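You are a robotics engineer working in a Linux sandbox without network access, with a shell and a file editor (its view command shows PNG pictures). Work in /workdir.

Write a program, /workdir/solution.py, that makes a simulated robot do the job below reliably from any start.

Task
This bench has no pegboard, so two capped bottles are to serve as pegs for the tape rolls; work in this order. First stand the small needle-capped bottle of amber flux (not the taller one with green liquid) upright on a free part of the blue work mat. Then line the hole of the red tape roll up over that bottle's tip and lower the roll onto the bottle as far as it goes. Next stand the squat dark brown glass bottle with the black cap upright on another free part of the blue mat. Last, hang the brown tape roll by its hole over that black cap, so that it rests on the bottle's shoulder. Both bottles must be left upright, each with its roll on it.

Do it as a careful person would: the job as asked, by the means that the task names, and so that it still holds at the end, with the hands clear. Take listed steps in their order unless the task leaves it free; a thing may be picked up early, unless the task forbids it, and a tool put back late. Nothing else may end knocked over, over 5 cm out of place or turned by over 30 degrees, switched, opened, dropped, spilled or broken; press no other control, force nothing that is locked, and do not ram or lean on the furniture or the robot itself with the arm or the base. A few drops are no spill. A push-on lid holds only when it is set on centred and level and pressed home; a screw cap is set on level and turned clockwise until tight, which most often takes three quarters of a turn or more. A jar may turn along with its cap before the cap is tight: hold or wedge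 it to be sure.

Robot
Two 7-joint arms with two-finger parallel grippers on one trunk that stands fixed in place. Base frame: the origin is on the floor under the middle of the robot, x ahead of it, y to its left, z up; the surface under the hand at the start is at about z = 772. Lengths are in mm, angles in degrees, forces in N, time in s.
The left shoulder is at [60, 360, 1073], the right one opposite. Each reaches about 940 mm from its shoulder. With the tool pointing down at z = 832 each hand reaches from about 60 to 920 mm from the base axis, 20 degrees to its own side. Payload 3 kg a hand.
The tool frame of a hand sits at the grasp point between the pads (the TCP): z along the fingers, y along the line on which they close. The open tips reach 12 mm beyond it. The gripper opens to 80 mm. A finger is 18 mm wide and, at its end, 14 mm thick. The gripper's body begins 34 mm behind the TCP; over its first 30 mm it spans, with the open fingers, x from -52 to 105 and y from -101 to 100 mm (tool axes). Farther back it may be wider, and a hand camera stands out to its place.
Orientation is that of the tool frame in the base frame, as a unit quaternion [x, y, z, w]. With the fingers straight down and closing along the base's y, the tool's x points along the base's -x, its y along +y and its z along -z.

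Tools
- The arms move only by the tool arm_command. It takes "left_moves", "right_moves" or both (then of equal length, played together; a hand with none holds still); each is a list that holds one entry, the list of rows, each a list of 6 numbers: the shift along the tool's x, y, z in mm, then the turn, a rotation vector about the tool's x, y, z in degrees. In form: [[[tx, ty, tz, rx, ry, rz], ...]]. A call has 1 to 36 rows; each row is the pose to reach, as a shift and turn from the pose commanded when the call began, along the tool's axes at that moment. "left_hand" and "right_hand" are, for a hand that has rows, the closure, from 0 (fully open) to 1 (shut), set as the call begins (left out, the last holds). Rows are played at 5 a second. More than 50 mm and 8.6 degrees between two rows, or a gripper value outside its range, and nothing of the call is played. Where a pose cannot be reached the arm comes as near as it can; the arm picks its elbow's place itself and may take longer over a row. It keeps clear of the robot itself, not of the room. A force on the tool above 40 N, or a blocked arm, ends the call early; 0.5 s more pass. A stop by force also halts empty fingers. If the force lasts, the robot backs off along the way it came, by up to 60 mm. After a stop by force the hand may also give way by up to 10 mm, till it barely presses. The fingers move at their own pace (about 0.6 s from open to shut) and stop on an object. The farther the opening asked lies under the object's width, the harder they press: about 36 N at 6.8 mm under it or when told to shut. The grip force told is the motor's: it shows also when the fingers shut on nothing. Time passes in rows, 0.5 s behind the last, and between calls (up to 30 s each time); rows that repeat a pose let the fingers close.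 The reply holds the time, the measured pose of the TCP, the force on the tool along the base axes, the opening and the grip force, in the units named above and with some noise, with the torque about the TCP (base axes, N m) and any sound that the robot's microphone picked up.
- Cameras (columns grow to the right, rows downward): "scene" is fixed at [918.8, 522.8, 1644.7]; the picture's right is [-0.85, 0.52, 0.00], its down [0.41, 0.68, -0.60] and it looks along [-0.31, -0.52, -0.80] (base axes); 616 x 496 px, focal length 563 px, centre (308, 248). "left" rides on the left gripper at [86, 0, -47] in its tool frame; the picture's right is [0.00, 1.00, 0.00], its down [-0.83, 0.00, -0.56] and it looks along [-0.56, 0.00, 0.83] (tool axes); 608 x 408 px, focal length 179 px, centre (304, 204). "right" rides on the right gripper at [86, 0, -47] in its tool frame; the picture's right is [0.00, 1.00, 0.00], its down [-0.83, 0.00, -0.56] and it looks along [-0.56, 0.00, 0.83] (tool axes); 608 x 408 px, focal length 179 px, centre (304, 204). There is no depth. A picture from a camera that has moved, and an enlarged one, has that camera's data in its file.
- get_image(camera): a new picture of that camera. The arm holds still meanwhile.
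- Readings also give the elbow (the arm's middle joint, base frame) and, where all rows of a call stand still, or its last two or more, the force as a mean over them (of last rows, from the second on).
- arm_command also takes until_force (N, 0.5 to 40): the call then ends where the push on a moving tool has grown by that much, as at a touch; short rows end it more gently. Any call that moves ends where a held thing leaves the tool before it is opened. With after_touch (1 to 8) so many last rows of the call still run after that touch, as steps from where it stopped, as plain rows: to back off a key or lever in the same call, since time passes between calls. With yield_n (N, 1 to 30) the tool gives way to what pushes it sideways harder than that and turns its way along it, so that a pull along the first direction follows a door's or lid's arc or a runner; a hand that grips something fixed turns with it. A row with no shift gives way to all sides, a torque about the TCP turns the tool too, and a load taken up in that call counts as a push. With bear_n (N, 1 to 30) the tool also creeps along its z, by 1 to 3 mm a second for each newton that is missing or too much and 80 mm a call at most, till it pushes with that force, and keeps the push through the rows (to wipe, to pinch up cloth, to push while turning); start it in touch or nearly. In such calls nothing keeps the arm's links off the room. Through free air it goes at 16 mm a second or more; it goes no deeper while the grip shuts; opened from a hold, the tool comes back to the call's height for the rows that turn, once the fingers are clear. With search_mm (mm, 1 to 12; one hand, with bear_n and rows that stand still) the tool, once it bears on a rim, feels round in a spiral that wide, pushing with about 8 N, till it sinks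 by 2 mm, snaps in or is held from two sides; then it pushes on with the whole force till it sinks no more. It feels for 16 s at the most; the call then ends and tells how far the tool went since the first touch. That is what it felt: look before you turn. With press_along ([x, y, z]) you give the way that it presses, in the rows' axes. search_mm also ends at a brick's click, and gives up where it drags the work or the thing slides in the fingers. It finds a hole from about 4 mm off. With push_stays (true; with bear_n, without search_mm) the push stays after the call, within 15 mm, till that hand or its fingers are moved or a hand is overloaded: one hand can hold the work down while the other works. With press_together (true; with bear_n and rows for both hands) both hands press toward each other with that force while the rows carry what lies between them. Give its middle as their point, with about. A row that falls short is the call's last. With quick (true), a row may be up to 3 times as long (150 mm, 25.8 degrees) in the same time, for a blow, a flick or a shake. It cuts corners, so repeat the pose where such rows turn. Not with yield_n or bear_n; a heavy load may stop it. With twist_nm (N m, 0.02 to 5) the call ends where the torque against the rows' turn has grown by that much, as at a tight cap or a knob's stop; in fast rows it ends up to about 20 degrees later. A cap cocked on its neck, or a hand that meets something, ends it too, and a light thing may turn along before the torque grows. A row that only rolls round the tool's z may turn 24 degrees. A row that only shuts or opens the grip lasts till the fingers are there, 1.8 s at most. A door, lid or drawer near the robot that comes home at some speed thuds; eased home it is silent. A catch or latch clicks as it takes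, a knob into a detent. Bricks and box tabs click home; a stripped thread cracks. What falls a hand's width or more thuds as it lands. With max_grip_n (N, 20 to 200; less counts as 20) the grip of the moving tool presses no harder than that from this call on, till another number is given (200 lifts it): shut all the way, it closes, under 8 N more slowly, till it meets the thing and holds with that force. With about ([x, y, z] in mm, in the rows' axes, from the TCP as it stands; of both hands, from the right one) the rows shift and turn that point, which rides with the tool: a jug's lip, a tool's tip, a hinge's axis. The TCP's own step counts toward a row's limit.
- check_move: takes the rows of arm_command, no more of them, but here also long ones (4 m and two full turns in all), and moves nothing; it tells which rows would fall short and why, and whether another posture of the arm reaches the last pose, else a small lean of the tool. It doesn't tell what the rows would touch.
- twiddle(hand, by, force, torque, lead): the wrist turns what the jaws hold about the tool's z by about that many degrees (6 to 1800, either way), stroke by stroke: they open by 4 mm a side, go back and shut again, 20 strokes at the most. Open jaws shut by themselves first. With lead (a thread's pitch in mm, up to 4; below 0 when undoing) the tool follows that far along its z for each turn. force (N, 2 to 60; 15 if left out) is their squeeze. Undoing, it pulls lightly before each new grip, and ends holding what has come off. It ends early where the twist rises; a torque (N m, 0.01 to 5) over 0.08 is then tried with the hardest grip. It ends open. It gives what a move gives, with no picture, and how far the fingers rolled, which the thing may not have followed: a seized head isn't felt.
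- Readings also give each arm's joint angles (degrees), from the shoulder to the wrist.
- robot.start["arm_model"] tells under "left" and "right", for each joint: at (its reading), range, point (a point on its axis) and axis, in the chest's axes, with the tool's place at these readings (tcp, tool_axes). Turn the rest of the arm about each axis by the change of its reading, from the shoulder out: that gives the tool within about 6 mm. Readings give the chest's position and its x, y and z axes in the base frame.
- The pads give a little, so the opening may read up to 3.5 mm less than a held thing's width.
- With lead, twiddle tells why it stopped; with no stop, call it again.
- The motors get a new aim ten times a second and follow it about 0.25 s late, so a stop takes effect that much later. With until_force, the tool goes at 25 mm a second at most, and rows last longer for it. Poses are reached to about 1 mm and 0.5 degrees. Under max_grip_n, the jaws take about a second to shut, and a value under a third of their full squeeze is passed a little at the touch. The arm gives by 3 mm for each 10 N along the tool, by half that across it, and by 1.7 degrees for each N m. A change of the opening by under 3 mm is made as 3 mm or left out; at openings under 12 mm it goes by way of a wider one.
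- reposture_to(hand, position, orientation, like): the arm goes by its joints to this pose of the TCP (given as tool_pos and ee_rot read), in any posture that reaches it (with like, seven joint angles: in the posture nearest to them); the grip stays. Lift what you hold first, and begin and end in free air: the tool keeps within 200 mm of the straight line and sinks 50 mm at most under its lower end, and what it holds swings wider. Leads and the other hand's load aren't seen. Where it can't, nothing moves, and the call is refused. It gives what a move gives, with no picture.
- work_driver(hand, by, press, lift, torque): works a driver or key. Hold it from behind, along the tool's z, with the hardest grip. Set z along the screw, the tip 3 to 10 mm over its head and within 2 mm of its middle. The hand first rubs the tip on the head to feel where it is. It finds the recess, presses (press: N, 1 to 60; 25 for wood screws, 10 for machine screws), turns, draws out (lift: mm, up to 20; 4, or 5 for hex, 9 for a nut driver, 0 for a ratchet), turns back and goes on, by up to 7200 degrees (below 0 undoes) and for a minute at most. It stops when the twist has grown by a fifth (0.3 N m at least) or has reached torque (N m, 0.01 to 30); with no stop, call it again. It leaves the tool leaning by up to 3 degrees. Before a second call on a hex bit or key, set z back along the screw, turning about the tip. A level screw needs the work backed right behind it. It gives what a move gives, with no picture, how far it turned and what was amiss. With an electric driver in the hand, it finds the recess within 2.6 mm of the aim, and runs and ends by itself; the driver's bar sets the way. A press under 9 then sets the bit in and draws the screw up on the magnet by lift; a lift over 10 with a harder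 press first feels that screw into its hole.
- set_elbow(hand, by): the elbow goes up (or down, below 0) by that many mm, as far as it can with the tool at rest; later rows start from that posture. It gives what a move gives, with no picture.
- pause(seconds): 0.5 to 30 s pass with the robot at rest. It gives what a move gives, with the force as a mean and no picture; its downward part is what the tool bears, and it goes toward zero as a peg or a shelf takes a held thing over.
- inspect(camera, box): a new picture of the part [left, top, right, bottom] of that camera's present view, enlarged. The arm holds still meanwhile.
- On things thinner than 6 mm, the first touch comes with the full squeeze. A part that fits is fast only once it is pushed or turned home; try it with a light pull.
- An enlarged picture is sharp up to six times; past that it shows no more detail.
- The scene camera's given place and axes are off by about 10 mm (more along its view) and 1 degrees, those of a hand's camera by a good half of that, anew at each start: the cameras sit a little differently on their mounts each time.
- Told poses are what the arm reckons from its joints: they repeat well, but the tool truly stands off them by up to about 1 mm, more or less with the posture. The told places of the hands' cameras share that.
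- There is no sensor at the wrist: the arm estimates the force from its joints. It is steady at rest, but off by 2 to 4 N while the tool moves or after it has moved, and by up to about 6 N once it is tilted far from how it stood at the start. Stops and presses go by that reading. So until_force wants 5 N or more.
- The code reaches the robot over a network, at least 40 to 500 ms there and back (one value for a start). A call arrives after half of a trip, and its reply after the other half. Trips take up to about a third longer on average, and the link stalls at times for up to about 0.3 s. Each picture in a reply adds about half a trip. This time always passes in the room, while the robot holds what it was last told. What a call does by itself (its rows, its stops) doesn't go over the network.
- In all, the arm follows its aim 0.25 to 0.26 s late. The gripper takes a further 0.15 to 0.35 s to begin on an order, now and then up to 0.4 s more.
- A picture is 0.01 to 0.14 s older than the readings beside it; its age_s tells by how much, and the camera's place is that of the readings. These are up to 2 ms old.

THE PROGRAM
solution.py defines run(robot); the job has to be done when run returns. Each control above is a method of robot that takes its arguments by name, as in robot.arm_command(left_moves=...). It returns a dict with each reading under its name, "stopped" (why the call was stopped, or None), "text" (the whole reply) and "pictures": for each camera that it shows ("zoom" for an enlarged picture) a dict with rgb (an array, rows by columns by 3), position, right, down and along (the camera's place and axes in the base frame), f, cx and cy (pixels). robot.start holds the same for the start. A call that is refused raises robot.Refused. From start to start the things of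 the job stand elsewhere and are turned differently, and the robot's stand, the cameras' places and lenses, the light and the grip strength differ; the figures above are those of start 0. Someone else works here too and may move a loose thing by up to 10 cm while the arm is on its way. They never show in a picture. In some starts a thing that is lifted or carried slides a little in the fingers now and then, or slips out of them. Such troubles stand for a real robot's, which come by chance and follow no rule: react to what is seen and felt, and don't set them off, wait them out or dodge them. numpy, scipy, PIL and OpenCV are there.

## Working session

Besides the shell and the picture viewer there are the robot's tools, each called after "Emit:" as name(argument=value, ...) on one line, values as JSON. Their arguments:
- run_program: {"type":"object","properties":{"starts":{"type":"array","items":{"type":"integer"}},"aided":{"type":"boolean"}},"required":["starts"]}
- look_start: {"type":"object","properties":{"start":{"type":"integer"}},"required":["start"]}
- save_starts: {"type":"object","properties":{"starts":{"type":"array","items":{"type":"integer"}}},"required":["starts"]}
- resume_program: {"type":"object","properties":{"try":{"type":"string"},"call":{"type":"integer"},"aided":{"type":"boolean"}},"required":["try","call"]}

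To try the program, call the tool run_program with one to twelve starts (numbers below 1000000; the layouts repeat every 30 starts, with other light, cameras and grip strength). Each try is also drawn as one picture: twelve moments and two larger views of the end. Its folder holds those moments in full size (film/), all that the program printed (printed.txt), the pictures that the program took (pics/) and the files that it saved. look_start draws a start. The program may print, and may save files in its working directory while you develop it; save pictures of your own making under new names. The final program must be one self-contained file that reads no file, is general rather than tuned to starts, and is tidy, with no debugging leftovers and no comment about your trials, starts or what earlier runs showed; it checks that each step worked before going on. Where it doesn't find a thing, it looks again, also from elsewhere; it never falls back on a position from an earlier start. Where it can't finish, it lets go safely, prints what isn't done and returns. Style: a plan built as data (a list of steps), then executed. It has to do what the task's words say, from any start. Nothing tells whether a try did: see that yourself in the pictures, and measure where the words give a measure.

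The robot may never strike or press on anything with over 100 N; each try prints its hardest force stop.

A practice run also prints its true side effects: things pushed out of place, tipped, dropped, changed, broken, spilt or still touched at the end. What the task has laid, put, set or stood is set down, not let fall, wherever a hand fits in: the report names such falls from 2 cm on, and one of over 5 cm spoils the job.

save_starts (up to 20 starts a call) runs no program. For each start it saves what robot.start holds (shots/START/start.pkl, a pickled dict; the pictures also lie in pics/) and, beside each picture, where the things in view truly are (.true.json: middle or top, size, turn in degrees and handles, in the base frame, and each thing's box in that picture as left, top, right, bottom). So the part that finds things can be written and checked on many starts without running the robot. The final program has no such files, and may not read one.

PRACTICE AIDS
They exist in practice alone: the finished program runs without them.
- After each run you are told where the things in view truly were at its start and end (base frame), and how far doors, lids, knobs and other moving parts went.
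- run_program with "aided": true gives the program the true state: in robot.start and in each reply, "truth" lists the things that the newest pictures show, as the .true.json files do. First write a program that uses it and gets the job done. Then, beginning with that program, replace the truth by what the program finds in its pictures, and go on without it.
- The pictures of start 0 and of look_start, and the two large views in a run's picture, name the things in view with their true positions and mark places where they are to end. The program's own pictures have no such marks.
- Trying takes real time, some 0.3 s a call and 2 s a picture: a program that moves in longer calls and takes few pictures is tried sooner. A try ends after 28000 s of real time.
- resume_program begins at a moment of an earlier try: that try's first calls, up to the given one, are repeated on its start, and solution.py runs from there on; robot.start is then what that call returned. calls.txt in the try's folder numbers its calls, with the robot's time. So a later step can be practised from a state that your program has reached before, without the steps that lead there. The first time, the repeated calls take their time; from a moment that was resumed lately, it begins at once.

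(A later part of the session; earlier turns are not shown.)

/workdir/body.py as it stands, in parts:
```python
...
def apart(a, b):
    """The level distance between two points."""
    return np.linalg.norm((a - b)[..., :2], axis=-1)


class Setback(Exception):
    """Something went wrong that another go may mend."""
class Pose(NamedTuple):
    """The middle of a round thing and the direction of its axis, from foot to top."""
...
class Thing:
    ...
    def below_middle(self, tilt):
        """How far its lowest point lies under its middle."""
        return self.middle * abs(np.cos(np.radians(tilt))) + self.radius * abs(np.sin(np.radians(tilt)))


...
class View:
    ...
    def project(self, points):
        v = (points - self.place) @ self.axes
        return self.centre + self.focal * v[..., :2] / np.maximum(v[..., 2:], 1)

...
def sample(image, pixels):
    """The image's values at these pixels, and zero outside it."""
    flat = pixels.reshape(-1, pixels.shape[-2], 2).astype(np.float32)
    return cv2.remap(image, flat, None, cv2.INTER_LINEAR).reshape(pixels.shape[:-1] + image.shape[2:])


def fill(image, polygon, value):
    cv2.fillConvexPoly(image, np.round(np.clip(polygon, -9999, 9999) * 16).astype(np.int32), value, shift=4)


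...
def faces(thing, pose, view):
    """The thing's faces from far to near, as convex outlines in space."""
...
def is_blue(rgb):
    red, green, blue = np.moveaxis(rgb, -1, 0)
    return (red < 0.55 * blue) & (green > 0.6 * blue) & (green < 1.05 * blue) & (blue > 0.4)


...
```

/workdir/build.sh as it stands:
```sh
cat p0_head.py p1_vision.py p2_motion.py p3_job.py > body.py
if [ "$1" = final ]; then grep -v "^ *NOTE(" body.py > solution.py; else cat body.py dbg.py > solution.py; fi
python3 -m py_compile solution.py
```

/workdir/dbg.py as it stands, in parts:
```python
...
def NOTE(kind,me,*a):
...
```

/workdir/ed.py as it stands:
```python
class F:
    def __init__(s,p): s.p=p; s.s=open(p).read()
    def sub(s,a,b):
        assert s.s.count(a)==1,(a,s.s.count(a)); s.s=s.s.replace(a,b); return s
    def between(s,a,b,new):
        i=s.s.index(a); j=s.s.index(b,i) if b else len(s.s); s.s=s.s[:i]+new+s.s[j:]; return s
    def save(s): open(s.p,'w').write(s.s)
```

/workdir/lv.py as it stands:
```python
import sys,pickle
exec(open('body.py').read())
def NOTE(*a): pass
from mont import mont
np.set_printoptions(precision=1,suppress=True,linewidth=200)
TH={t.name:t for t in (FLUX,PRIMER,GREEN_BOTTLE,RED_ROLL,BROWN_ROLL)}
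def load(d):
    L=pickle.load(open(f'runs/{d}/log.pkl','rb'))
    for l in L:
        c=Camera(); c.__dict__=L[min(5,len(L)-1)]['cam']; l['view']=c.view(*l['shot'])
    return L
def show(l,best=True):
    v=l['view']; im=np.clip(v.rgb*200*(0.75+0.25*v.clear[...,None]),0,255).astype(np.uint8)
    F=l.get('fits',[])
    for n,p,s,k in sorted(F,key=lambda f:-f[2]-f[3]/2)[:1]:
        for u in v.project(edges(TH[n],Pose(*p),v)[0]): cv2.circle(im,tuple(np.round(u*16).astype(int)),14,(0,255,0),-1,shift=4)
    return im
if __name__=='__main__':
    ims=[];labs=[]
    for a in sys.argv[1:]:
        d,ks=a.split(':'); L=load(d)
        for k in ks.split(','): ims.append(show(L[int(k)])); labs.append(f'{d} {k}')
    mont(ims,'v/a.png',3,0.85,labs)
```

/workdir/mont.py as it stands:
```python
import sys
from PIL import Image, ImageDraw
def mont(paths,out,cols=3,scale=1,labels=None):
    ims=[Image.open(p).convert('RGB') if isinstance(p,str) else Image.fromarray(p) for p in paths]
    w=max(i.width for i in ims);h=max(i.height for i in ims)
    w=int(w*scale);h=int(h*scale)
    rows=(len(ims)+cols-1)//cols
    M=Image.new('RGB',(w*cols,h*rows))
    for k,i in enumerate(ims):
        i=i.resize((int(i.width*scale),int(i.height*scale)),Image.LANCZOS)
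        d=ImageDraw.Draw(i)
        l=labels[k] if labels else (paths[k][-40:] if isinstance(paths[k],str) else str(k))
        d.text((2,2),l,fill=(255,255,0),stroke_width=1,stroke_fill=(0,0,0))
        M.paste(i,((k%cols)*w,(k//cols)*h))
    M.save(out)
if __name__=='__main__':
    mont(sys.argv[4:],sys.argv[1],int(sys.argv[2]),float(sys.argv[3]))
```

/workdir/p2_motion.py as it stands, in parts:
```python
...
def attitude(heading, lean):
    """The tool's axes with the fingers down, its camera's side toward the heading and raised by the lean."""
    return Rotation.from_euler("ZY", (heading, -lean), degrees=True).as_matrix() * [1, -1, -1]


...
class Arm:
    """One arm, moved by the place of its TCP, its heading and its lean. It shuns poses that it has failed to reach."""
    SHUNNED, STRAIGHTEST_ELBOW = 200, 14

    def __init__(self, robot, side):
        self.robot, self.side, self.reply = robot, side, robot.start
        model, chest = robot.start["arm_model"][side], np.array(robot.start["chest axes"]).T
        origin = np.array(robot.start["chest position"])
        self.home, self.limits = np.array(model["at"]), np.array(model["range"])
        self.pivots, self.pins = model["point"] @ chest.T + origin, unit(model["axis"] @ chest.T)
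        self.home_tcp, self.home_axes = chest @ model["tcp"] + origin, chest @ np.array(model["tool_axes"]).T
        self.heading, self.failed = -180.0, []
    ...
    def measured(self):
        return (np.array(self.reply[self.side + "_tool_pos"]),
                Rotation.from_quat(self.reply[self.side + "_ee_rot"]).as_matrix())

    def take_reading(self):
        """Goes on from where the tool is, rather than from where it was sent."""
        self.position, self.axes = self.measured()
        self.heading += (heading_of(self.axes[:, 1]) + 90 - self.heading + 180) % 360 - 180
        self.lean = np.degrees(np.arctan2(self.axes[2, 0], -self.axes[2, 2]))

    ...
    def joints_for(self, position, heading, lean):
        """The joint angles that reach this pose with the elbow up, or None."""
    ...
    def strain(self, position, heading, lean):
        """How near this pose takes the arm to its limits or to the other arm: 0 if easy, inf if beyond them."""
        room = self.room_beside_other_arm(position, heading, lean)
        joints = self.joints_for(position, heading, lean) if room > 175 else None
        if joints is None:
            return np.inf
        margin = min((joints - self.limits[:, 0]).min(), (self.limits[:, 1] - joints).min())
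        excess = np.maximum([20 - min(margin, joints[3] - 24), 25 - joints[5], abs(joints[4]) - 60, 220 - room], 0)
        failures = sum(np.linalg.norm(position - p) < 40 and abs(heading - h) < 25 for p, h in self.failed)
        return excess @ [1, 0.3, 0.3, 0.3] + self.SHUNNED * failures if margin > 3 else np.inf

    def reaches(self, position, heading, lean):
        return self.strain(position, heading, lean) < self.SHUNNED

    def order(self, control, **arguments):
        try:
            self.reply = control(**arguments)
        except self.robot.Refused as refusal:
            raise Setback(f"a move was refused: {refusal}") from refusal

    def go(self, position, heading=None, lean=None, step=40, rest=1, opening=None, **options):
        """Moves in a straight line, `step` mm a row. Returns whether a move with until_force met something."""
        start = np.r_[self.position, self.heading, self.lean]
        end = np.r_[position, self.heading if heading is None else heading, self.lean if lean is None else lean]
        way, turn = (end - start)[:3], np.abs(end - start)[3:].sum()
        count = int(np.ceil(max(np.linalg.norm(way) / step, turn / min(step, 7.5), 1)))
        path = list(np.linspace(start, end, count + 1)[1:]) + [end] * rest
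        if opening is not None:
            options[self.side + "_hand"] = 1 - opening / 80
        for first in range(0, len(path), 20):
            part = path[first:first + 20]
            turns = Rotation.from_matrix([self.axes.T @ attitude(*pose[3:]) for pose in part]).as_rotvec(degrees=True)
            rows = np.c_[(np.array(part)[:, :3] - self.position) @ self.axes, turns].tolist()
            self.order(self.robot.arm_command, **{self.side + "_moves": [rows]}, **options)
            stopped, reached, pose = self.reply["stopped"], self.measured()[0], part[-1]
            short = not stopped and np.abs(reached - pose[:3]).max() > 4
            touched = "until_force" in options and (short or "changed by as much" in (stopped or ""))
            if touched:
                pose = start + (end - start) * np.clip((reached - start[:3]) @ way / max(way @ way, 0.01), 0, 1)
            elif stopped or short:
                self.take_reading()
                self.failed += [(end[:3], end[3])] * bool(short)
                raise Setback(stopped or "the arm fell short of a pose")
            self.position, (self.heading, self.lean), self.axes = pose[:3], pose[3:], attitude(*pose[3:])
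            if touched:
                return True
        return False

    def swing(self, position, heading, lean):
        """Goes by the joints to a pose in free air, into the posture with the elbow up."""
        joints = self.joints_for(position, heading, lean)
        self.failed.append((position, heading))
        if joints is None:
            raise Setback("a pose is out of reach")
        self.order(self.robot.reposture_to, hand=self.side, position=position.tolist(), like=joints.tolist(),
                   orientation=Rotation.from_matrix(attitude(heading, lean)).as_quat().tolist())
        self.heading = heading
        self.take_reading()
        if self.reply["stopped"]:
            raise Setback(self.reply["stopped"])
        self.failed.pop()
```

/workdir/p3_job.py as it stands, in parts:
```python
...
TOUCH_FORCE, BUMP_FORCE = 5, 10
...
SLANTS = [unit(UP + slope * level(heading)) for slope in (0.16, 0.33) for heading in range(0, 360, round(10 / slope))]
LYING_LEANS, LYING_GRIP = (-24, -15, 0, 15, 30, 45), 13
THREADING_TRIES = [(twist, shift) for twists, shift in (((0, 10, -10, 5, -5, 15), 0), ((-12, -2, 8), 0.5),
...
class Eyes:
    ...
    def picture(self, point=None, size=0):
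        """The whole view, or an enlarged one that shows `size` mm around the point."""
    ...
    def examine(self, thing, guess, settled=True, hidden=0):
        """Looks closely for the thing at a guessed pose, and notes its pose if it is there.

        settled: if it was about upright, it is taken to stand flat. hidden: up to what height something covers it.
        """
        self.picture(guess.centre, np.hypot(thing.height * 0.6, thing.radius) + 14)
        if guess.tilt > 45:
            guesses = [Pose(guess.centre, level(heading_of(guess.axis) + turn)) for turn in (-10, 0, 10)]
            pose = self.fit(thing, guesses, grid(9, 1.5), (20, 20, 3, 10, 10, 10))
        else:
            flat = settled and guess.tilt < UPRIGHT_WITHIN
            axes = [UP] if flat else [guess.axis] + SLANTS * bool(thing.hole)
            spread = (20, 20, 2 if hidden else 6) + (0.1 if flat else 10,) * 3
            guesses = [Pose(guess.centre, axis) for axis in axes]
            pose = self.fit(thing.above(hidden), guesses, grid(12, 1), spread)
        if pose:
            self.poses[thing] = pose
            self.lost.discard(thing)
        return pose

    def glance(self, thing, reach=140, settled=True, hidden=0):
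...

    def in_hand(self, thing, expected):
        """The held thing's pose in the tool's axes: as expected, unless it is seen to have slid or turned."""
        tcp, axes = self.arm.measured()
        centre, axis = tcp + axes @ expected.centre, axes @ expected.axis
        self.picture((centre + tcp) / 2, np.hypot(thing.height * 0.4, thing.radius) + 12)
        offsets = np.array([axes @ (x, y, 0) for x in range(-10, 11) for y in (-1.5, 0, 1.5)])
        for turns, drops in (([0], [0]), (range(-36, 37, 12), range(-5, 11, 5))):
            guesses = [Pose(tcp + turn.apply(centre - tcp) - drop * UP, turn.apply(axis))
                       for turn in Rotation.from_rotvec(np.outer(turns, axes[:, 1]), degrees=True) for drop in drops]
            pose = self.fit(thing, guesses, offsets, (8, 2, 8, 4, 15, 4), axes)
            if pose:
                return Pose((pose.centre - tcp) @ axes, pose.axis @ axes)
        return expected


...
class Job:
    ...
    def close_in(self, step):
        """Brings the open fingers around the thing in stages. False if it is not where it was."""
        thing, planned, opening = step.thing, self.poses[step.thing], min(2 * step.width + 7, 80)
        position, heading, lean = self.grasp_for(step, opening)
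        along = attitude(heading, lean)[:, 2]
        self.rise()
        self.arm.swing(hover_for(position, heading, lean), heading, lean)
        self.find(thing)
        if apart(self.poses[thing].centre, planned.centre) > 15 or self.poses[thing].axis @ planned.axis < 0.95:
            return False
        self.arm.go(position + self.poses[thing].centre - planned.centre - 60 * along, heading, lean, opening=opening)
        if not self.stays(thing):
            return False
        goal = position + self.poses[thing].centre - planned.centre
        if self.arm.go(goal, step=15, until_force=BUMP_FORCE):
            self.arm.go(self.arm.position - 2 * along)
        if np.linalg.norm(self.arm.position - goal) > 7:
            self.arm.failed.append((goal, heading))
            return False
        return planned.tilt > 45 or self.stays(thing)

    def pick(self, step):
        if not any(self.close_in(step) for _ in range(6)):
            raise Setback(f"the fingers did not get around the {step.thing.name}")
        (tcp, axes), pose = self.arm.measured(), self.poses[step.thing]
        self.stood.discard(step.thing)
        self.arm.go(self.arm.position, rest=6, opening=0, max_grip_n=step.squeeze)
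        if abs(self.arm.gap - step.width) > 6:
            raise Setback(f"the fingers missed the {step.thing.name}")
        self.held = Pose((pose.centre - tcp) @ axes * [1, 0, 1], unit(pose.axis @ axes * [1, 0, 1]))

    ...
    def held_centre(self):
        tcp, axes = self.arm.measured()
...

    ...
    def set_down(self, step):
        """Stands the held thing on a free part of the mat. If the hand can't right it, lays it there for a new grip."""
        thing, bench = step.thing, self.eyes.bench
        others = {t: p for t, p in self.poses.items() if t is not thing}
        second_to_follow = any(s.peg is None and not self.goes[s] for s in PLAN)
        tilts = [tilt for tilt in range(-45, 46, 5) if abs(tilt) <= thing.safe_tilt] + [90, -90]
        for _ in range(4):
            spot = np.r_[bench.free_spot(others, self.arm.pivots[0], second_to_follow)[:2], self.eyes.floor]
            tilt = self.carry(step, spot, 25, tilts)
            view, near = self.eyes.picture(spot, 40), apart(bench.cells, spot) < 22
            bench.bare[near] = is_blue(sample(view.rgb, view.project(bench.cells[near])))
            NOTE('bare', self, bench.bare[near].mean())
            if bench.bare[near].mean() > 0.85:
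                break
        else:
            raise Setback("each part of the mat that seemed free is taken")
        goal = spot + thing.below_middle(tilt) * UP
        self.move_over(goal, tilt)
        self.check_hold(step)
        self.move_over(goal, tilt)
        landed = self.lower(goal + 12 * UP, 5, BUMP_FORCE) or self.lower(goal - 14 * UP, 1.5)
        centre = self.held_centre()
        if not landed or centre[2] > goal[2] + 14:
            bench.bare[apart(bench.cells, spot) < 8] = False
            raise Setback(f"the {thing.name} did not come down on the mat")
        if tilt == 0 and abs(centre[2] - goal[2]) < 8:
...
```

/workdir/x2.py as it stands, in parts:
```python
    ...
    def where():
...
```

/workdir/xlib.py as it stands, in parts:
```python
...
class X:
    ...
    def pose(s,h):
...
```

```bash
cd /workdir; cat > rep.py <<'E'
import sys,re
d=sys.argv[1]; t0,t1=(float(a) for a in sys.argv[2:4]) if len(sys.argv)>2 else (0,1e9); full=len(sys.argv)>4; last=None
for l in open(f'runs/{d}/dbg.txt'):
    m=re.search(r'^(?:   \w+ t)?([\d.]+) ',l); t=float(m[1]) if m else t
    if not t0<=t<=t1: continue
    l=re.sub(r'np.float64|array|: the force on the tool changed.*|; the commanded pose.*| \(right hand\)','',l.rstrip()); l=re.sub(r'(\.\d)\d+',r'\1',l) if ' fit ' not in l else l; l=re.sub(r' +',' ',l)
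    if ' fit ' in l:
        k=l.split()[1]; m=re.search(r'sup (\S+) like (\S+)',l); ok=float(m[1])+float(m[2])/2>0.75
        if full and k!=last: print(re.sub(r' (bottle|roll)','',l)[:120]); last=k
    elif l.startswith(' '):
        if full or 'stopped' in l: print(l.replace('arm_command','a').replace('reposture_to','R')[:135])
    elif ' thread ' not in l and ' survey ' not in l: print(l[:130])
E
python3 rep.py 027_start31 70 250; echo; python3 rep.py 027_start31 335 420 | cut -c1-120
```

```text
 a t73.5 [652.5, 196.3, 870.4] gap 0.0 F [-2.5, 1.2, -0.9] q [ 60 54 -17 80 -98 35 -46] stopped: TEST DROP, the held thing left the too
95 [15] h-2 l30 step stand the flux bottle on the mat
95 [15] h-2 l30 grasp 14.2 (([621.4, 237.4, 779.9]), (-181.2), -24)
118 [17] h-181 l-24 carry [624. 260. 765.] 20.5 0 [572.9 257.6 838.3 2.7 67.2]
 a t121.5 [621.7, 239.0, 843.7] gap 0.0 F [0.6, -0.5, -0.4] q [ 51 61 -2 62 -24 44 66] stopped in row 5: the held thing left the tool
128 [20] h-181 l-24 step stand the flux bottle on the mat
128 [20] h-181 l-24 grasp 14.4 (([606.6, 226.4, 778.7]), (-184.2), -24)
158 [22] h-184 l-24 carry [624. 260. 765.] 20.7 0 [573.4 257.6 838. 2.7 67.4]
REFUSED reposture_to it found no way there; nothing moved
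172 [22] h10 l15 carry [624. 260. 765.] 17.1 0 [573.4 257.6 838. 2.7 67.4]
179 [24] h3 l67 bare 0.7
179 [24] h3 l67 carry [656. 220. 765.] 10.8 0 [607.3 233.8 838. -15.8 67.4]
185 [26] h-16 l67 bare 0.6
185 [26] h-16 l67 carry [632. 136. 765.] 8.1 0 [590.1 164.4 838. -34.1 67.4]
190 [28] h-34 l67 bare 0.6
190 [28] h-34 l67 carry [664. 124. 765.] 7.5 0 [623.2 154. 838. -36.3 67.4]
195 [30] h-36 l67 bare 0.6
 a t210.0 [623.8, 154.6, 811.2] gap 16.7 F [-1.5, 0.1, -0.6] q [ 57 69 -2 59 -69 77 -54] stopped in row 7
 a t211.5 [623.9, 154.7, 811.2] gap 16.7 F [-1.2, 0.1, -0.8] q [ 57 69 -2 59 -69 77 -54] stopped in row 4
216 [31] h-36 l68 step stand the flux bottle on the mat
216 [31] h-36 l68 grasp 2.8 (([624.3, 152.6, 813.4]), (-32.9), (44.7))
230 [34] h-33 l45 carry [608. 188. 765.] 2.0 0 [567.3 211.5 840.9 -30. 44.5]
234 [36] h-30 l45 bare 1.0
 a t243.9 [605.8, 189.5, 812.3] gap 16.7 F [1.1, -0.6, 0.8] q [ 54 61 -2 66 -51 59 -66] stopped in row 14
 a t245.6 [606.8, 189.7, 812.2] gap 16.7 F [1.1, -0.6, -0.2] q [ 54 62 -2 65 -51 60 -67] stopped in row 4
246 [37] h-30 l44 floor 761.2
250 [38] h-30 l44 step hang the red roll on the flux bottle
250 [38] h-30 l44 grasp 4.3 (([473. , 155.1, 782. ]), (-8.9), (40.0))

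 a t336.6 [605.3, 190.6, 811.3] gap 47.3 F [-1.8, 0.8, 0.7] q [ 52 58 -1 72 -52 51 -71] stopped in row 7
337 [44] h-22 l40 down [ 0.4 -0.8 33.1]
341 [45] h-22 l40 step hang the red roll on the flux bottle
341 [45] h-22 l40 grasp 24.4 (([609.3, 183.3, 809.3]), (-255.0), (48.5))
363 [48] h-255 l49 carry [608.2 187.5 761.3] 7.8 0 [562.8 199.7 869.4 -15. 39.8]
REFUSED reposture_to it found no way there; nothing moved
REFUSED reposture_to it found no way there; nothing moved
 a t383.9 [611.4, 184.4, 812.2] gap 46.6 F [1.4, 0.3, -0.8] q [35 56 5 77 64 46 65] stopped in row 7
 a t385.8 [611.2, 184.9, 809.8] gap 46.6 F [0.5, 1.1, -0.1] q [35 57 5 77 64 46 65] stopped in row 6
390 [49] h-255 l49 step hang the red roll on the flux bottle
390 [49] h-255 l49 grasp 20.9 (([609. , 189. , 809.2]), (-30.1), (32.5))
412 [52] h-30 l33 carry [608.2 187.5 761.3] 3.6 0 [561.7 199.9 867.8 -15. 40.9]
```

```bash
cd /workdir && python3 rep.py 027_start34 60 125 f | head -36; echo ...; python3 rep.py 027_start34 125 540 | grep -v " grasp " | cut -c1-125 | head -40
```

```text
 a t63.4 [879.5, -41.3, 811.5] gap 16.9 F [0.7, -0.1, 2.2] q [ 14 75 10 51 -60 17 -120]
63 [7] h6 l45 carry [640. 212. 765.] 4.0 0 [593. 212.3 841. -0.4 45.1]
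 a t66.5 [878.6, -41.1, 870.3] gap 16.9 F [0.4, 1.5, -1.3] q [ 13 66 12 59 -59 18 -122]
 a t71.9 [878.7, -41.0, 870.4] gap 0.0 F [0.7, 1.5, -1.2] q [ 13 66 12 58 -59 18 -122] stopped: TEST DROP, the held thing left the tool
 a t74.1 [878.7, -41.0, 870.5] gap 0.0 F [0.6, 1.5, -1.3] q [ 13 66 12 58 -59 18 -122]
 a t76.4 [878.7, -41.0, 870.5] gap 41.4 F [0.7, 1.6, -1.2] q [ 13 66 12 58 -59 18 -122]
 a t78.6 [829.6, -46.9, 919.6] gap 41.4 F [0.3, 0.9, 1.0] q [ 14 50 8 79 -65 15 -111]
79 [8] h6 l45 fit flux [889.7 -53.3 793. ] tilt 2.6 sup 0.38 like 0.19 err [-16.3 7.7 21. ] ttilt 91
79 [10] h6 l45 fit flux [ 800.3 -183. 789.1] tilt 3.9 sup 0.10 like 0.40 err [-105.7 -122. 17.1] ttilt 91
79 [11] h6 l45 fit flux [904.7 -61. 774.9] tilt 93.1 sup 0.66 like 0.80 err [-1.3 0. 2.9] ttilt 91
79 [11] h6 l45 step stand the flux bottle on the mat
79 [11] h6 l45 grasp 404.3 (([891.5, -55.3, 779.3]), (-7.5), 45)
 R t91.6 [765.6, -38.8, 906.5] gap 41.4 F [0.0, 1.9, -0.3] q [ 25 41 -1 91 -72 23 -85]
92 [12] h-8 l45 fit flux [904.7 -61.1 773.4] tilt 93.3 sup 0.72 like 0.82 err [-1.3 -0.1 1.4] ttilt 91
 a t94.2 [849.5, -50.1, 820.0] gap 41.4 F [-0.4, 1.1, 0.1] q [ 20 64 2 64 -66 23 -96]
94 [13] h-8 l45 fit flux [904.8 -60.7 774.1] tilt 93.5 sup 0.69 like 0.79 err [-1.2 0.3 2.1] ttilt 91
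 a t98.2 [883.1, -54.4, 789.1] gap 41.4 F [-0.4, 0.4, 2.1] q [ 18 78 6 44 -60 27 -107] stopped in row 4
 a t99.4 [881.0, -54.0, 789.1] gap 41.4 F [-0.1, 1.9, 0.8] q [ 18 78 5 46 -60 26 -106]
99 [13] h-8 l45 grasp 605.2 (([891.6, -55. , 778.4]), (-7.6), 45)
 a t103.0 [849.9, -49.4, 820.5] gap 41.4 F [-0.1, 1.3, 0.2] q [ 20 64 1 64 -66 23 -96]
 a t105.2 [819.5, -45.4, 945.0] gap 41.4 F [-0.2, 0.1, 0.1] q [ 20 45 4 80 -63 27 -100]
 R t106.6 [765.3, -38.0, 905.6] gap 41.4 F [1.0, 1.2, 0.4] q [ 25 41 -1 91 -72 23 -85]
107 [14] h-7 l45 fit flux [904.9 -61.1 773.3] tilt 93.4 sup 0.71 like 0.82 err [-1.1 -0.1 1.3] ttilt 91
 a t109.3 [849.0, -50.0, 819.7] gap 41.4 F [-0.6, 1.8, -0.6] q [ 20 64 2 64 -66 23 -96]
109 [15] h-8 l45 fit flux [905. -61. 774.3] tilt 93.5 sup 0.70 like 0.81 err [-1. 0. 2.3] ttilt 91
 a t113.2 [884.0, -53.8, 788.7] gap 41.4 F [-0.1, -1.1, 3.4] q [ 18 79 6 44 -60 26 -107] stopped in row 4
 a t114.5 [881.9, -54.4, 788.9] gap 41.4 F [3.2, -0.2, 2.8] q [ 18 78 5 46 -60 26 -106]
114 [15] h-8 l45 grasp 806.9 (([891.9, -55.2, 778.6]), (-7.6), 45)
 a t118.1 [850.0, -50.1, 819.4] gap 41.4 F [1.5, 2.1, -2.0] q [ 20 65 1 64 -66 23 -96]
 a t120.3 [820.7, -46.0, 944.7] gap 41.4 F [0.0, 1.2, -0.3] q [ 20 46 5 80 -63 26 -100]
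 R t121.7 [766.0, -37.9, 905.4] gap 41.4 F [0.0, 0.9, -0.4] q [ 25 41 0 91 -72 23 -85]
122 [16] h-8 l45 fit flux [904.8 -61.3 773.3] tilt 93.5 sup 0.72 like 0.81 err [-1.2 -0.3 1.3] ttilt 91
 a t124.4 [848.7, -50.5, 820.2] gap 41.4 F [0.4, 0.9, -0.6] q [ 20 64 2 64 -66 23 -96]
124 [17] h-8 l45 fit flux [904.9 -60.8 774.4] tilt 93.7 sup 0.69 like 0.82 err [-1.1 0.2 2.4] ttilt 91
...
 a t128.3 [883.4, -54.6, 788.8] gap 41.4 F [0.0, 0.4, 3.1] q [ 18 78 6 45 -60 26 -107] stopped in row 4
 a t143.1 [881.2, -54.5, 788.9] gap 41.4 F [1.0, 0.5, 0.4] q [ 18 78 5 46 -61 26 -106] stopped in row 4
 a t158.2 [881.1, -53.4, 789.0] gap 41.4 F [-4.1, -0.1, 3.2] q [ 18 78 6 46 -61 27 -106] stopped in row 4
 a t173.5 [883.1, -54.6, 789.0] gap 41.4 F [1.5, 1.0, 1.9] q [ 18 78 6 45 -60 26 -107] stopped in row 4
181 [24] h-8 l45 step stand the flux bottle on the mat
 a t194.8 [881.4, -54.2, 788.7] gap 41.4 F [0.1, 1.4, 0.9] q [ 18 78 5 46 -60 26 -107] stopped in row 4
 a t209.9 [883.3, -54.5, 788.5] gap 41.4 F [-0.2, -0.7, 2.3] q [ 18 78 6 44 -60 26 -107] stopped in row 4
 a t224.8 [884.2, -53.9, 788.4] gap 41.4 F [1.6, 0.1, 1.7] q [ 18 79 6 43 -60 27 -108] stopped in row 4
 a t240.1 [887.5, -53.0, 788.5] gap 41.4 F [-0.5, 0.1, 2.8] q [ 18 81 7 40 -59 28 -110] stopped in row 4
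 a t255.4 [887.4, -53.8, 788.1] gap 41.4 F [-0.4, 0.2, 2.7] q [ 18 81 7 40 -59 28 -110] stopped in row 4
 a t270.7 [887.2, -52.8, 788.3] gap 41.4 F [-0.3, 0.1, 5.3] q [ 18 81 7 41 -60 28 -109] stopped in row 4
278 [37] h-8 l45 step stand the flux bottle on the mat
 a t292.8 [893.0, -54.6, 788.1] gap 41.4 F [-0.7, 0.7, 2.1] q [ 18 84 8 35 -58 29 -112] stopped in row 5
300 [40] h-7 l45 step stand the flux bottle on the mat
 a t314.4 [887.7, -54.2, 788.3] gap 41.4 F [0.7, 2.0, 4.8] q [ 18 81 6 40 -58 28 -110] stopped in row 5
 a t329.7 [890.8, -53.6, 788.0] gap 41.4 F [-0.9, 1.1, 1.2] q [ 18 83 7 37 -58 29 -111] stopped in row 5
337 [45] h-8 l45 step stand the flux bottle on the mat
 a t350.7 [881.5, -53.8, 787.4] gap 41.8 F [-2.3, 0.5, 2.8] q [ 18 78 6 45 -60 26 -107] stopped in row 4
 a t365.9 [884.4, -55.0, 787.4] gap 41.4 F [-0.4, 1.4, 1.8] q [ 18 79 6 43 -60 27 -108] stopped in row 4
 a t380.9 [882.5, -53.2, 787.4] gap 41.4 F [0.3, 1.8, 0.3] q [ 18 78 6 44 -60 27 -107] stopped in row 4
 a t396.0 [883.3, -54.3, 787.6] gap 41.8 F [-0.3, -1.1, 2.7] q [ 18 79 6 44 -60 27 -107] stopped in row 4
 a t411.1 [882.4, -53.4, 787.4] gap 41.8 F [-1.8, -1.0, 2.4] q [ 18 79 6 44 -60 27 -107] stopped in row 4
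 a t426.0 [884.3, -53.5, 787.5] gap 41.8 F [-1.5, 0.4, 1.8] q [ 18 79 6 43 -60 28 -108] stopped in row 4: the force on the to
432 [58] h-8 l45 step stand the flux bottle on the mat
 a t446.3 [884.3, -54.4, 787.5] gap 41.4 F [0.3, 1.3, 2.8] q [ 18 79 6 43 -60 27 -107] stopped in row 4
 a t461.1 [883.7, -53.8, 787.4] gap 41.8 F [-1.4, 1.4, 2.0] q [ 18 79 6 44 -60 27 -108] stopped in row 4
 a t476.0 [883.7, -53.7, 787.4] gap 41.4 F [-0.4, 2.1, 1.9] q [ 18 79 6 44 -60 27 -108] stopped in row 4
 a t490.8 [882.3, -53.5, 787.8] gap 41.4 F [-0.3, 0.8, 0.7] q [ 18 78 6 45 -60 27 -107] stopped in row 4
 a t505.6 [883.5, -53.2, 787.5] gap 41.4 F [-2.6, 0.9, 2.7] q [ 18 79 6 44 -60 27 -107] stopped in row 4
 a t520.0 [881.9, -54.0, 787.4] gap 41.4 F [-1.0, 0.9, 1.9] q [ 18 78 6 45 -61 27 -106] stopped in row 4
```

```bash
cd /workdir && python3 rep.py 027_start35 70 135 f | cut -c1-125 | head -34; echo ...; python3 rep.py 027_start35 135 1000 | grep " grasp " | awk '{$1="";$2="";print}' | cut -c1-80 | awk 'NR%4==1'; echo; python3 rep.py 027_start36 160 215 f | cut -c1-125 | grep -v "^ a" | head -20
```

```text
 a t71.4 [879.6, -42.0, 872.6] gap 0.0 F [0.5, 1.2, 0.3] q [ 10 68 22 53 -49 32 -138] stopped: TEST DROP, the held thing left
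 a t73.5 [879.6, -42.0, 872.6] gap 0.0 F [0.4, 1.2, 0.4] q [ 10 68 22 53 -49 32 -138]
 a t75.6 [879.7, -41.5, 872.6] gap 42.2 F [0.1, 1.8, 0.9] q [ 10 68 22 53 -49 32 -138]
 a t77.7 [839.9, -45.9, 929.7] gap 42.2 F [-0.4, 0.1, 1.5] q [ 7 53 22 73 -51 29 -132]
78 [8] h6 l35 fit flux [873. -52.6 789.3] tilt 5.5 sup 0.10 like 0.24 err [ 25. -17.6 11.3] ttilt 90
78 [10] h6 l35 fit flux [851. -19.7 801.9] tilt 1.1 sup 0.28 like 0.36 err [ 3. 15.3 23.9] ttilt 90
78 [11] h6 l35 fit flux [ 786.5 -185.1 786.5] tilt 2.8 sup 0.11 like 0.39 err [ -61.5 -150.1 8.5] ttilt 90
78 [12] h6 l35 fit flux [904.4 -88.8 794.7] tilt 7.4 sup 0.14 like 0.19 err [ 56.4 -53.8 16.7] ttilt 90
78 [13] h6 l35 fit flux [848.8 -36.4 781.7] tilt 93.3 sup 0.59 like 0.52 err [ 0.8 -1.4 3.7] ttilt 90
78 [13] h6 l35 step stand the flux bottle on the mat
78 [13] h6 l35 grasp 190.0 (([819.4, -34.2, 785.1]), (-13.2), 15)
 R t90.5 [779.8, -25.2, 935.7] gap 42.2 F [-0.1, -0.1, 1.2] q [ 26 47 1 70 -13 51 -133]
90 [14] h-13 l15 fit flux [848.3 -36.6 779.8] tilt 91.3 sup 0.53 like 0.50 err [ 0.3 -1.6 1.8] ttilt 90
 a t92.7 [803.9, -30.8, 839.8] gap 42.2 F [-0.2, -0.8, 0.9] q [ 25 61 1 61 -14 48 -133]
93 [15] h-13 l15 fit flux [849. -36.3 781.1] tilt 91.8 sup 0.60 like 0.47 err [ 1. -1.3 3.1] ttilt 90
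 a t96.6 [820.8, -32.7, 790.0] gap 41.8 F [-2.4, -0.6, 9.1] q [ 24 71 1 49 -14 48 -134]
 a t97.7 [820.0, -33.0, 790.2] gap 41.8 F [-1.4, 0.1, 7.8] q [ 24 71 1 50 -14 48 -134]
98 [15] h-13 l15 grasp 196.8 (([825.5, -34.4, 785.1]), (-173.2), -15)
 a t100.9 [807.7, -31.4, 829.0] gap 42.2 F [1.1, -0.6, 0.0] q [ 24 63 2 59 -14 48 -133]
 a t103.0 [808.0, -31.4, 829.5] gap 42.2 F [0.9, -0.3, 0.0] q [ 24 63 2 59 -14 48 -133]
 a t104.7 [808.0, -31.4, 829.5] gap 42.2 F [0.9, -0.4, -0.1] q [ 24 63 2 59 -14 48 -133]
 a t106.8 [791.0, -27.0, 897.1] gap 42.2 F [-0.9, -0.3, 0.4] q [ 24 53 2 67 -15 50 -132]
107 [16] h-13 l15 fit flux [848.7 -36.1 782.5] tilt 92.9 sup 0.56 like 0.46 err [ 0.7 -1.1 4.5] ttilt 90
107 [16] h-13 l15 step stand the flux bottle on the mat
107 [16] h-13 l15 grasp 188.7 (([825.3, -34.9, 786.1]), (-182.8), -15)
 a t110.2 [790.4, -26.9, 945.1] gap 42.2 F [-0.3, 0.5, 0.9] q [ 24 49 3 66 -14 54 -133]
 R t115.0 [785.0, -32.8, 936.5] gap 42.2 F [0.4, -0.3, 0.3] q [26 47 -2 72 -8 48 33]
115 [17] h-183 l-15 fit flux [848.4 -35.3 778.4] tilt 89.7 sup 0.65 like 0.46 err [ 0.4 -0.3 0.4] ttilt 90
 a t117.2 [809.1, -34.2, 839.1] gap 42.2 F [0.5, -0.2, -1.0] q [26 60 -2 62 -8 44 32]
117 [18] h-183 l-15 fit flux [848.6 -35.6 778.4] tilt 90.4 sup 0.74 like 0.44 err [ 0.6 -0.6 0.4] ttilt 90
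 a t121.2 [825.1, -35.0, 791.2] gap 41.8 F [-0.9, -0.2, 4.5] q [25 70 -1 51 -7 45 31] stopped in row 6
 a t122.3 [823.9, -34.7, 791.9] gap 41.8 F [-1.0, -0.6, 3.5] q [25 70 -2 52 -7 44 32]
122 [18] h-183 l-15 grasp 214.7 (([819.3, -35.2, 783.1]), (17.1), 15)
 a t125.4 [811.4, -34.3, 833.3] gap 42.2 F [0.0, 0.5, 1.1] q [25 61 -2 62 -7 44 32]
...
  h17 l15 grasp 239.1 (([824.3, -33.4, 782.2]), (-152.8), -15)
  h-212 l-24 grasp 295.1 (([826.4, -33.8, 784.6]), (-211.9), -24)
  h-22 l30 grasp 294.2 (([826.3, -34. , 784.7]), (-211.8), -24)
  h-213 l-24 grasp 305.4 (([826.8, -34. , 783.8]), (-212.7), -24)
  h-212 l-24 grasp 294.0 (([825.9, -33.7, 785.2]), (-212.6), -24)
  h-23 l30 grasp 291.3 (([826.1, -33.8, 785.2]), (-211.7), -24)

172 [23] h-62 l70 fit brown [ 450.4 -125.8 780. ] tilt 4.6 sup 0.24 like 0.12 err [ 4.4 -5.8 6. ] ttilt 98
 R t187.0 [260.8, -85.8, 944.7] gap 55.0 F [0.8, -0.4, 0.1] q [ 62 -25 1 167 -47 42 -65]
187 [25] h-16 l30 fit brown [ 454.9 -127.2 775.6] tilt 1.8 sup 0.17 like 0.02 err [ 8.9 -7.2 1.6] ttilt 98
 R t197.1 [455.1, -29.7, 944.8] gap 55.0 F [-0.8, -0.3, 0.3] q [ 50 16 -4 116 -20 73 -33]
197 [27] h-91 l30 fit brown [ 442.1 -152. 776.4] tilt 5.2 sup 0.04 like 0.00 err [ -3.9 -32. 2.4] ttilt 98
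197 [29] h-91 l30 fit brown [ 486.6 -108.9 763. ] tilt 4.4 sup 0.46 like 0.71 err [ 40.6 11.1 -11. ] ttilt 98
197 [29] h-91 l30 step stand the brown bottle on the mat
197 [29] h-91 l30 grasp 18.5 (([ 486.5, -108.8, 765. ]), (-209.5), (10.7))
 R t201.4 [511.6, -123.2, 915.2] gap 55.0 F [0.8, 1.1, 0.5] q [ 27 10 -2 130 12 47 46]
201 [30] h-210 l11 fit brown [ 487.9 -109.1 759.2] tilt 0.0 sup 0.28 like 0.75 err [ 41.9 10.9 -14.8] ttilt 98
201 [32] h-210 l11 fit brown [ 486.2 -108.1 765.7] tilt 9.8 sup 0.47 like 0.70 err [40.2 11.9 -8.3] ttilt 98
204 [33] h-210 l11 fit brown [ 486.7 -108.5 773.6] tilt 14.2 sup 0.30 like 0.30 err [40.7 11.5 -0.4] ttilt 98
204 [33] h-210 l11 grasp 17.9 (([ 485.9, -107.9, 767.7]), (-209.4), (5.1))
 R t208.6 [497.4, -114.6, 917.4] gap 69.0 F [-0.2, 0.9, 0.6] q [ 29 7 0 134 7 42 53]
209 [34] h-210 l5 fit brown [ 487.7 -109.2 765.7] tilt 9.0 sup 0.32 like 0.50 err [41.7 10.8 -8.3] ttilt 98
```

```bash
cd /workdir && python3 rep.py 027_start36 215 490 | cut -c1-110 | awk '{print}' | tail -12; python3 lv.py 027_start31:23,24 027_start34:12 027_start35:10,14 027_start36:30
```

```text
233 [40] h-90 l30 grasp 99.5 (([ 446.2, -119.7, 772.1]), (-60.7), 45)
 a t247.6 [436.1, -101.3, 794.2] gap 69.0 F [2.0, -0.7, 0.3] q [ 52 26 -5 132 -53 54 -28] stopped in row 3
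249 [42] h-61 l45 grasp 121.0 (([ 446.4, -119.1, 773.2]), (-240.9), 0)
 a t261.7 [445.4, -118.0, 795.4] gap 69.0 F [2.1, 1.1, 3.7] q [ 39 18 -5 145 6 16 88] stopped in row 4
263 [44] h-241 l0 grasp 122.8 (([ 445.4, -118.7, 774.1]), (-201.1), -15)
303 [53] h-70 l25 grasp 57.7 (([ 486.7, -107.4, 758.9]), (0.6), (7.7))
347 [64] h-88 l30 step stand the brown bottle on the mat
347 [64] h-88 l30 grasp 124.1 (([ 446.6, -119.4, 773.1]), (-210.9), 0)
 a t400.7 [446.1, -119.5, 795.5] gap 69.0 F [0.4, -0.5, 4.1] q [ 46 19 -12 145 13 16 53] stopped in row 4
402 [72] h-211 l0 grasp 125.5 (([ 445. , -119.3, 774.4]), (-31.0), 45)
438 [82] h-70 l25 grasp 65.0 (([ 486.7, -107.1, 758.5]), (0.6), (9.5))
468 [90] h-89 l30 grasp 127.9 (([ 446.6, -119.4, 773. ]), (-30.2), 45)
```

View /workdir/v/a.png

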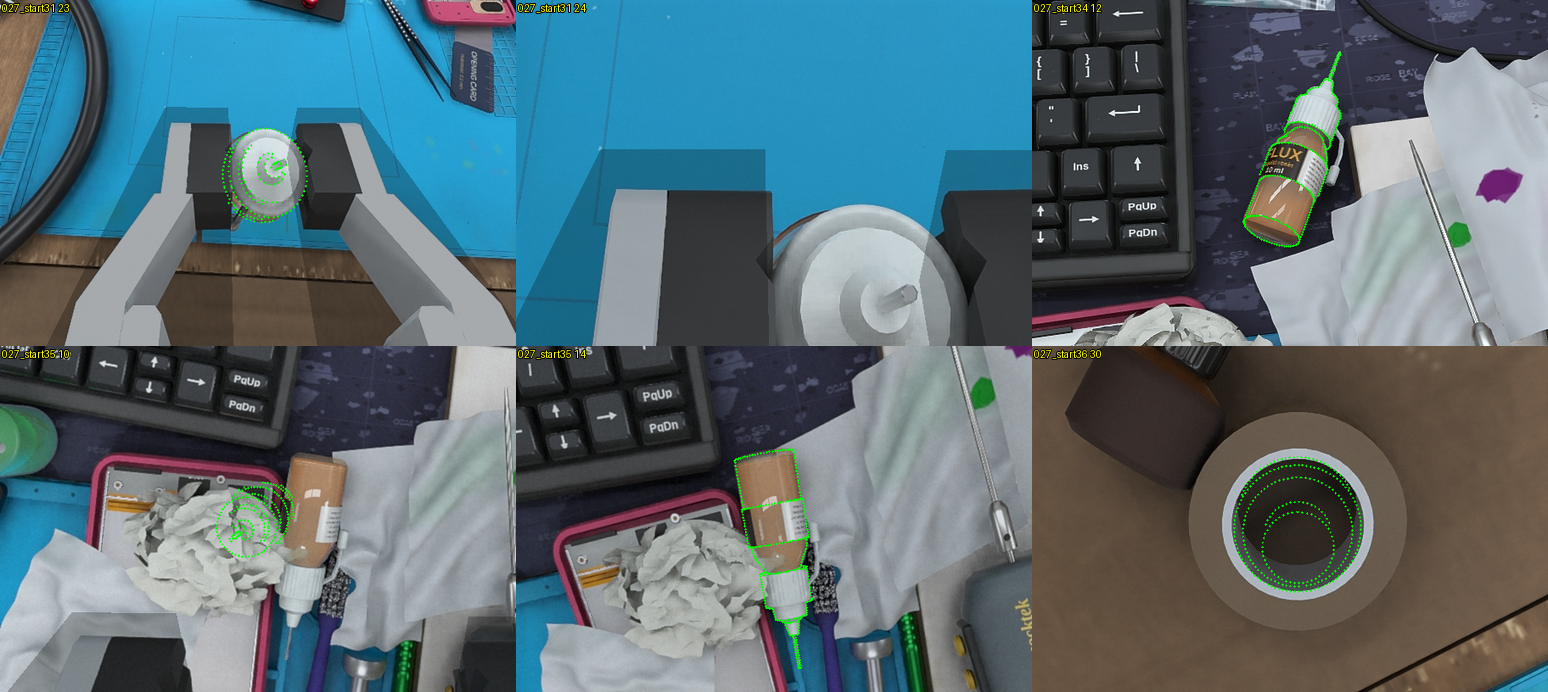

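```bash
cd /workdir && python3 - <<'E'
from ed import F
f=F('p2_motion.py')
f.sub("    SHUNNED, STRAIGHTEST_ELBOW = 200, 14\n","    SHUNNED, STRAIGHTEST_ELBOW, HUB = 200, 14, (560, 0, 1010)\n")
f.between('''        failures = sum(''','''    def reaches''','''        failures = sum(np.linalg.norm(position - p) < 25 and abs(heading - h) < 25 and abs(lean - a) < 4.5
                       for p, h, a in self.failed)
        return excess @ [1, 0.3, 0.3, 0.3] + self.SHUNNED * failures if margin > 3 and failures < 2 else np.inf

''')
f.between('''            stopped, reached, pose =''','',
'''            stopped, reached, pose = self.reply["stopped"], self.measured()[0], part[-1]
            short, guarded = not stopped and np.abs(reached - pose[:3]).max() > 4, "until_force" in options
            if stopped and guarded and "changed by as much" in stopped:
                pose = start + (end - start) * np.clip((reached - start[:3]) @ way / max(way @ way, 0.01), 0, 1)
            elif stopped or short and not guarded:
                self.take_reading()
                self.failed += [(end[:3], *end[3:])] * bool(short)
                raise Setback(stopped or "the arm fell short of a pose")
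            self.position, (self.heading, self.lean), self.axes = pose[:3], pose[3:], attitude(*pose[3:])
            if short:
                self.go(reached)
            if stopped or short:
                return True
        return False

    def swing(self, position, heading, lean):
        """Goes to a pose in free air with the elbow up: by the joints, or else by turning high over the bench."""
        joints = self.joints_for(position, heading, lean)
        if joints is None:
            raise Setback("a pose is out of reach")
        try:
            self.order(self.robot.reposture_to, hand=self.side, position=position.tolist(), like=joints.tolist(),
                       orientation=Rotation.from_matrix(attitude(heading, lean)).as_quat().tolist())
        except Setback:
            self.go(self.HUB, lean=10)
            self.go(self.HUB, heading)
            self.go(np.r_[position[:2], max(position[2], self.HUB[2] - 60)], lean=lean)
            self.go(position)
        self.heading = heading
        self.take_reading()
        if self.reply["stopped"]:
            raise Setback(self.reply["stopped"])


''')
f.save()

f=F('p3_job.py')
f.sub("(-24, -15, 0, 15, 30, 45), 13","(-24, -15, 0, 15, 30, 35, 40, 45), 13")
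f.sub('''        if pose:
            self.poses[thing] = pose
            self.lost.discard(thing)
        return pose
''','''        if not pose or pose.centre[2] - thing.below_middle(pose.tilt) < self.floor - 12:
            return False
        self.poses[thing] = pose
        self.lost.discard(thing)
        return True
''')
f.sub('''    def in_hand(''','''    def is_bare(self, spot, thing, held):
        """Looks past the thing, held at this pose, at the mat around a spot, and notes what is bare there."""
        view, near = self.picture(spot, 40), apart(self.bench.cells, spot) < 22
        for face in faces(thing, held, view):
            fill(view.clear, view.project(face.outline), 0)
        pixels = view.project(self.bench.cells[near])
        shown = sample(cv2.erode(view.clear, np.ones((25, 25))), pixels) > 0.5
        self.bench.bare[near] = np.where(shown, is_blue(sample(view.rgb, pixels)), self.bench.bare[near])
        NOTE('bare', self, self.bench.bare[near].mean(), shown.mean())
        return self.bench.bare[near].mean() > 0.85

    def in_hand(''')
f.between('''            view, near = self.eyes.picture(spot, 40)''','''                break
        else:
            raise Setback("each part''','''            if self.eyes.is_bare(spot, thing, Pose(self.held_centre(), self.arm.axes @ self.held.axis)):
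''')
f.between('''        if self.arm.go(goal, step=15, until_force=BUMP_FORCE):''','''        return planned.tilt''','''        if self.arm.go(goal, step=15, until_force=BUMP_FORCE):
            self.arm.go(self.arm.position - along)
        if np.linalg.norm(self.arm.position - goal) > 9:
            self.arm.failed.append((goal, heading, lean))
            return False
''')
f.sub('''        if not any(self.close_in(step) for _ in range(6)):''','''        if not any(self.close_in(step) for _ in range(4)):''')
f.sub('''            raise Setback(f"the fingers missed the {step.thing.name}")''','''            self.arm.failed.append((tcp, self.arm.heading, self.arm.lean))
            raise Setback(f"the fingers missed the {step.thing.name}")''')
f.save()
E
sh build.sh; grep -n "examine(" p3_job.py; grep -n "TEST DROP" runs/027_start3[145]/dbg.txt | cut -c1-70; grep -n " 73.5 \| 71.9 \| 71.4 " runs/027_start3[145]/calls.txt
```

```text
113:    def examine(self, thing, guess, settled=True, hidden=0):
137:        if self.examine(thing, last, settled, hidden):
142:                if score > 0.35 and self.examine(thing, guess, False, hidden):
273:        return self.eyes.examine(thing, before) and apart(self.poses[thing].centre, before.centre) < 3.5
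runs/027_start31/dbg.txt:23:   arm_command t73.5 [652.5, 196.3, 870.4]
runs/027_start34/dbg.txt:23:   arm_command t71.9 [878.7, -41.0, 870.4]
runs/027_start35/dbg.txt:23:   arm_command t71.4 [879.6, -42.0, 872.6]
runs/027_start31/calls.txt:23:23 73.5 s arm_command
runs/027_start34/calls.txt:21:21 71.9 s arm_command
runs/027_start35/calls.txt:22:22 71.4 s arm_command
runs/027_start35/calls.txt:23:23 73.5 s arm_command
```

```bash
cd /workdir && echo '{"34":[["flux bottle",0,0]],"35":[["flux bottle",0,-10]],"37":[["flux bottle",0.65,0]],"38":[["flux bottle",0,0]]}' > drops.json
```

```text
(no output)
```

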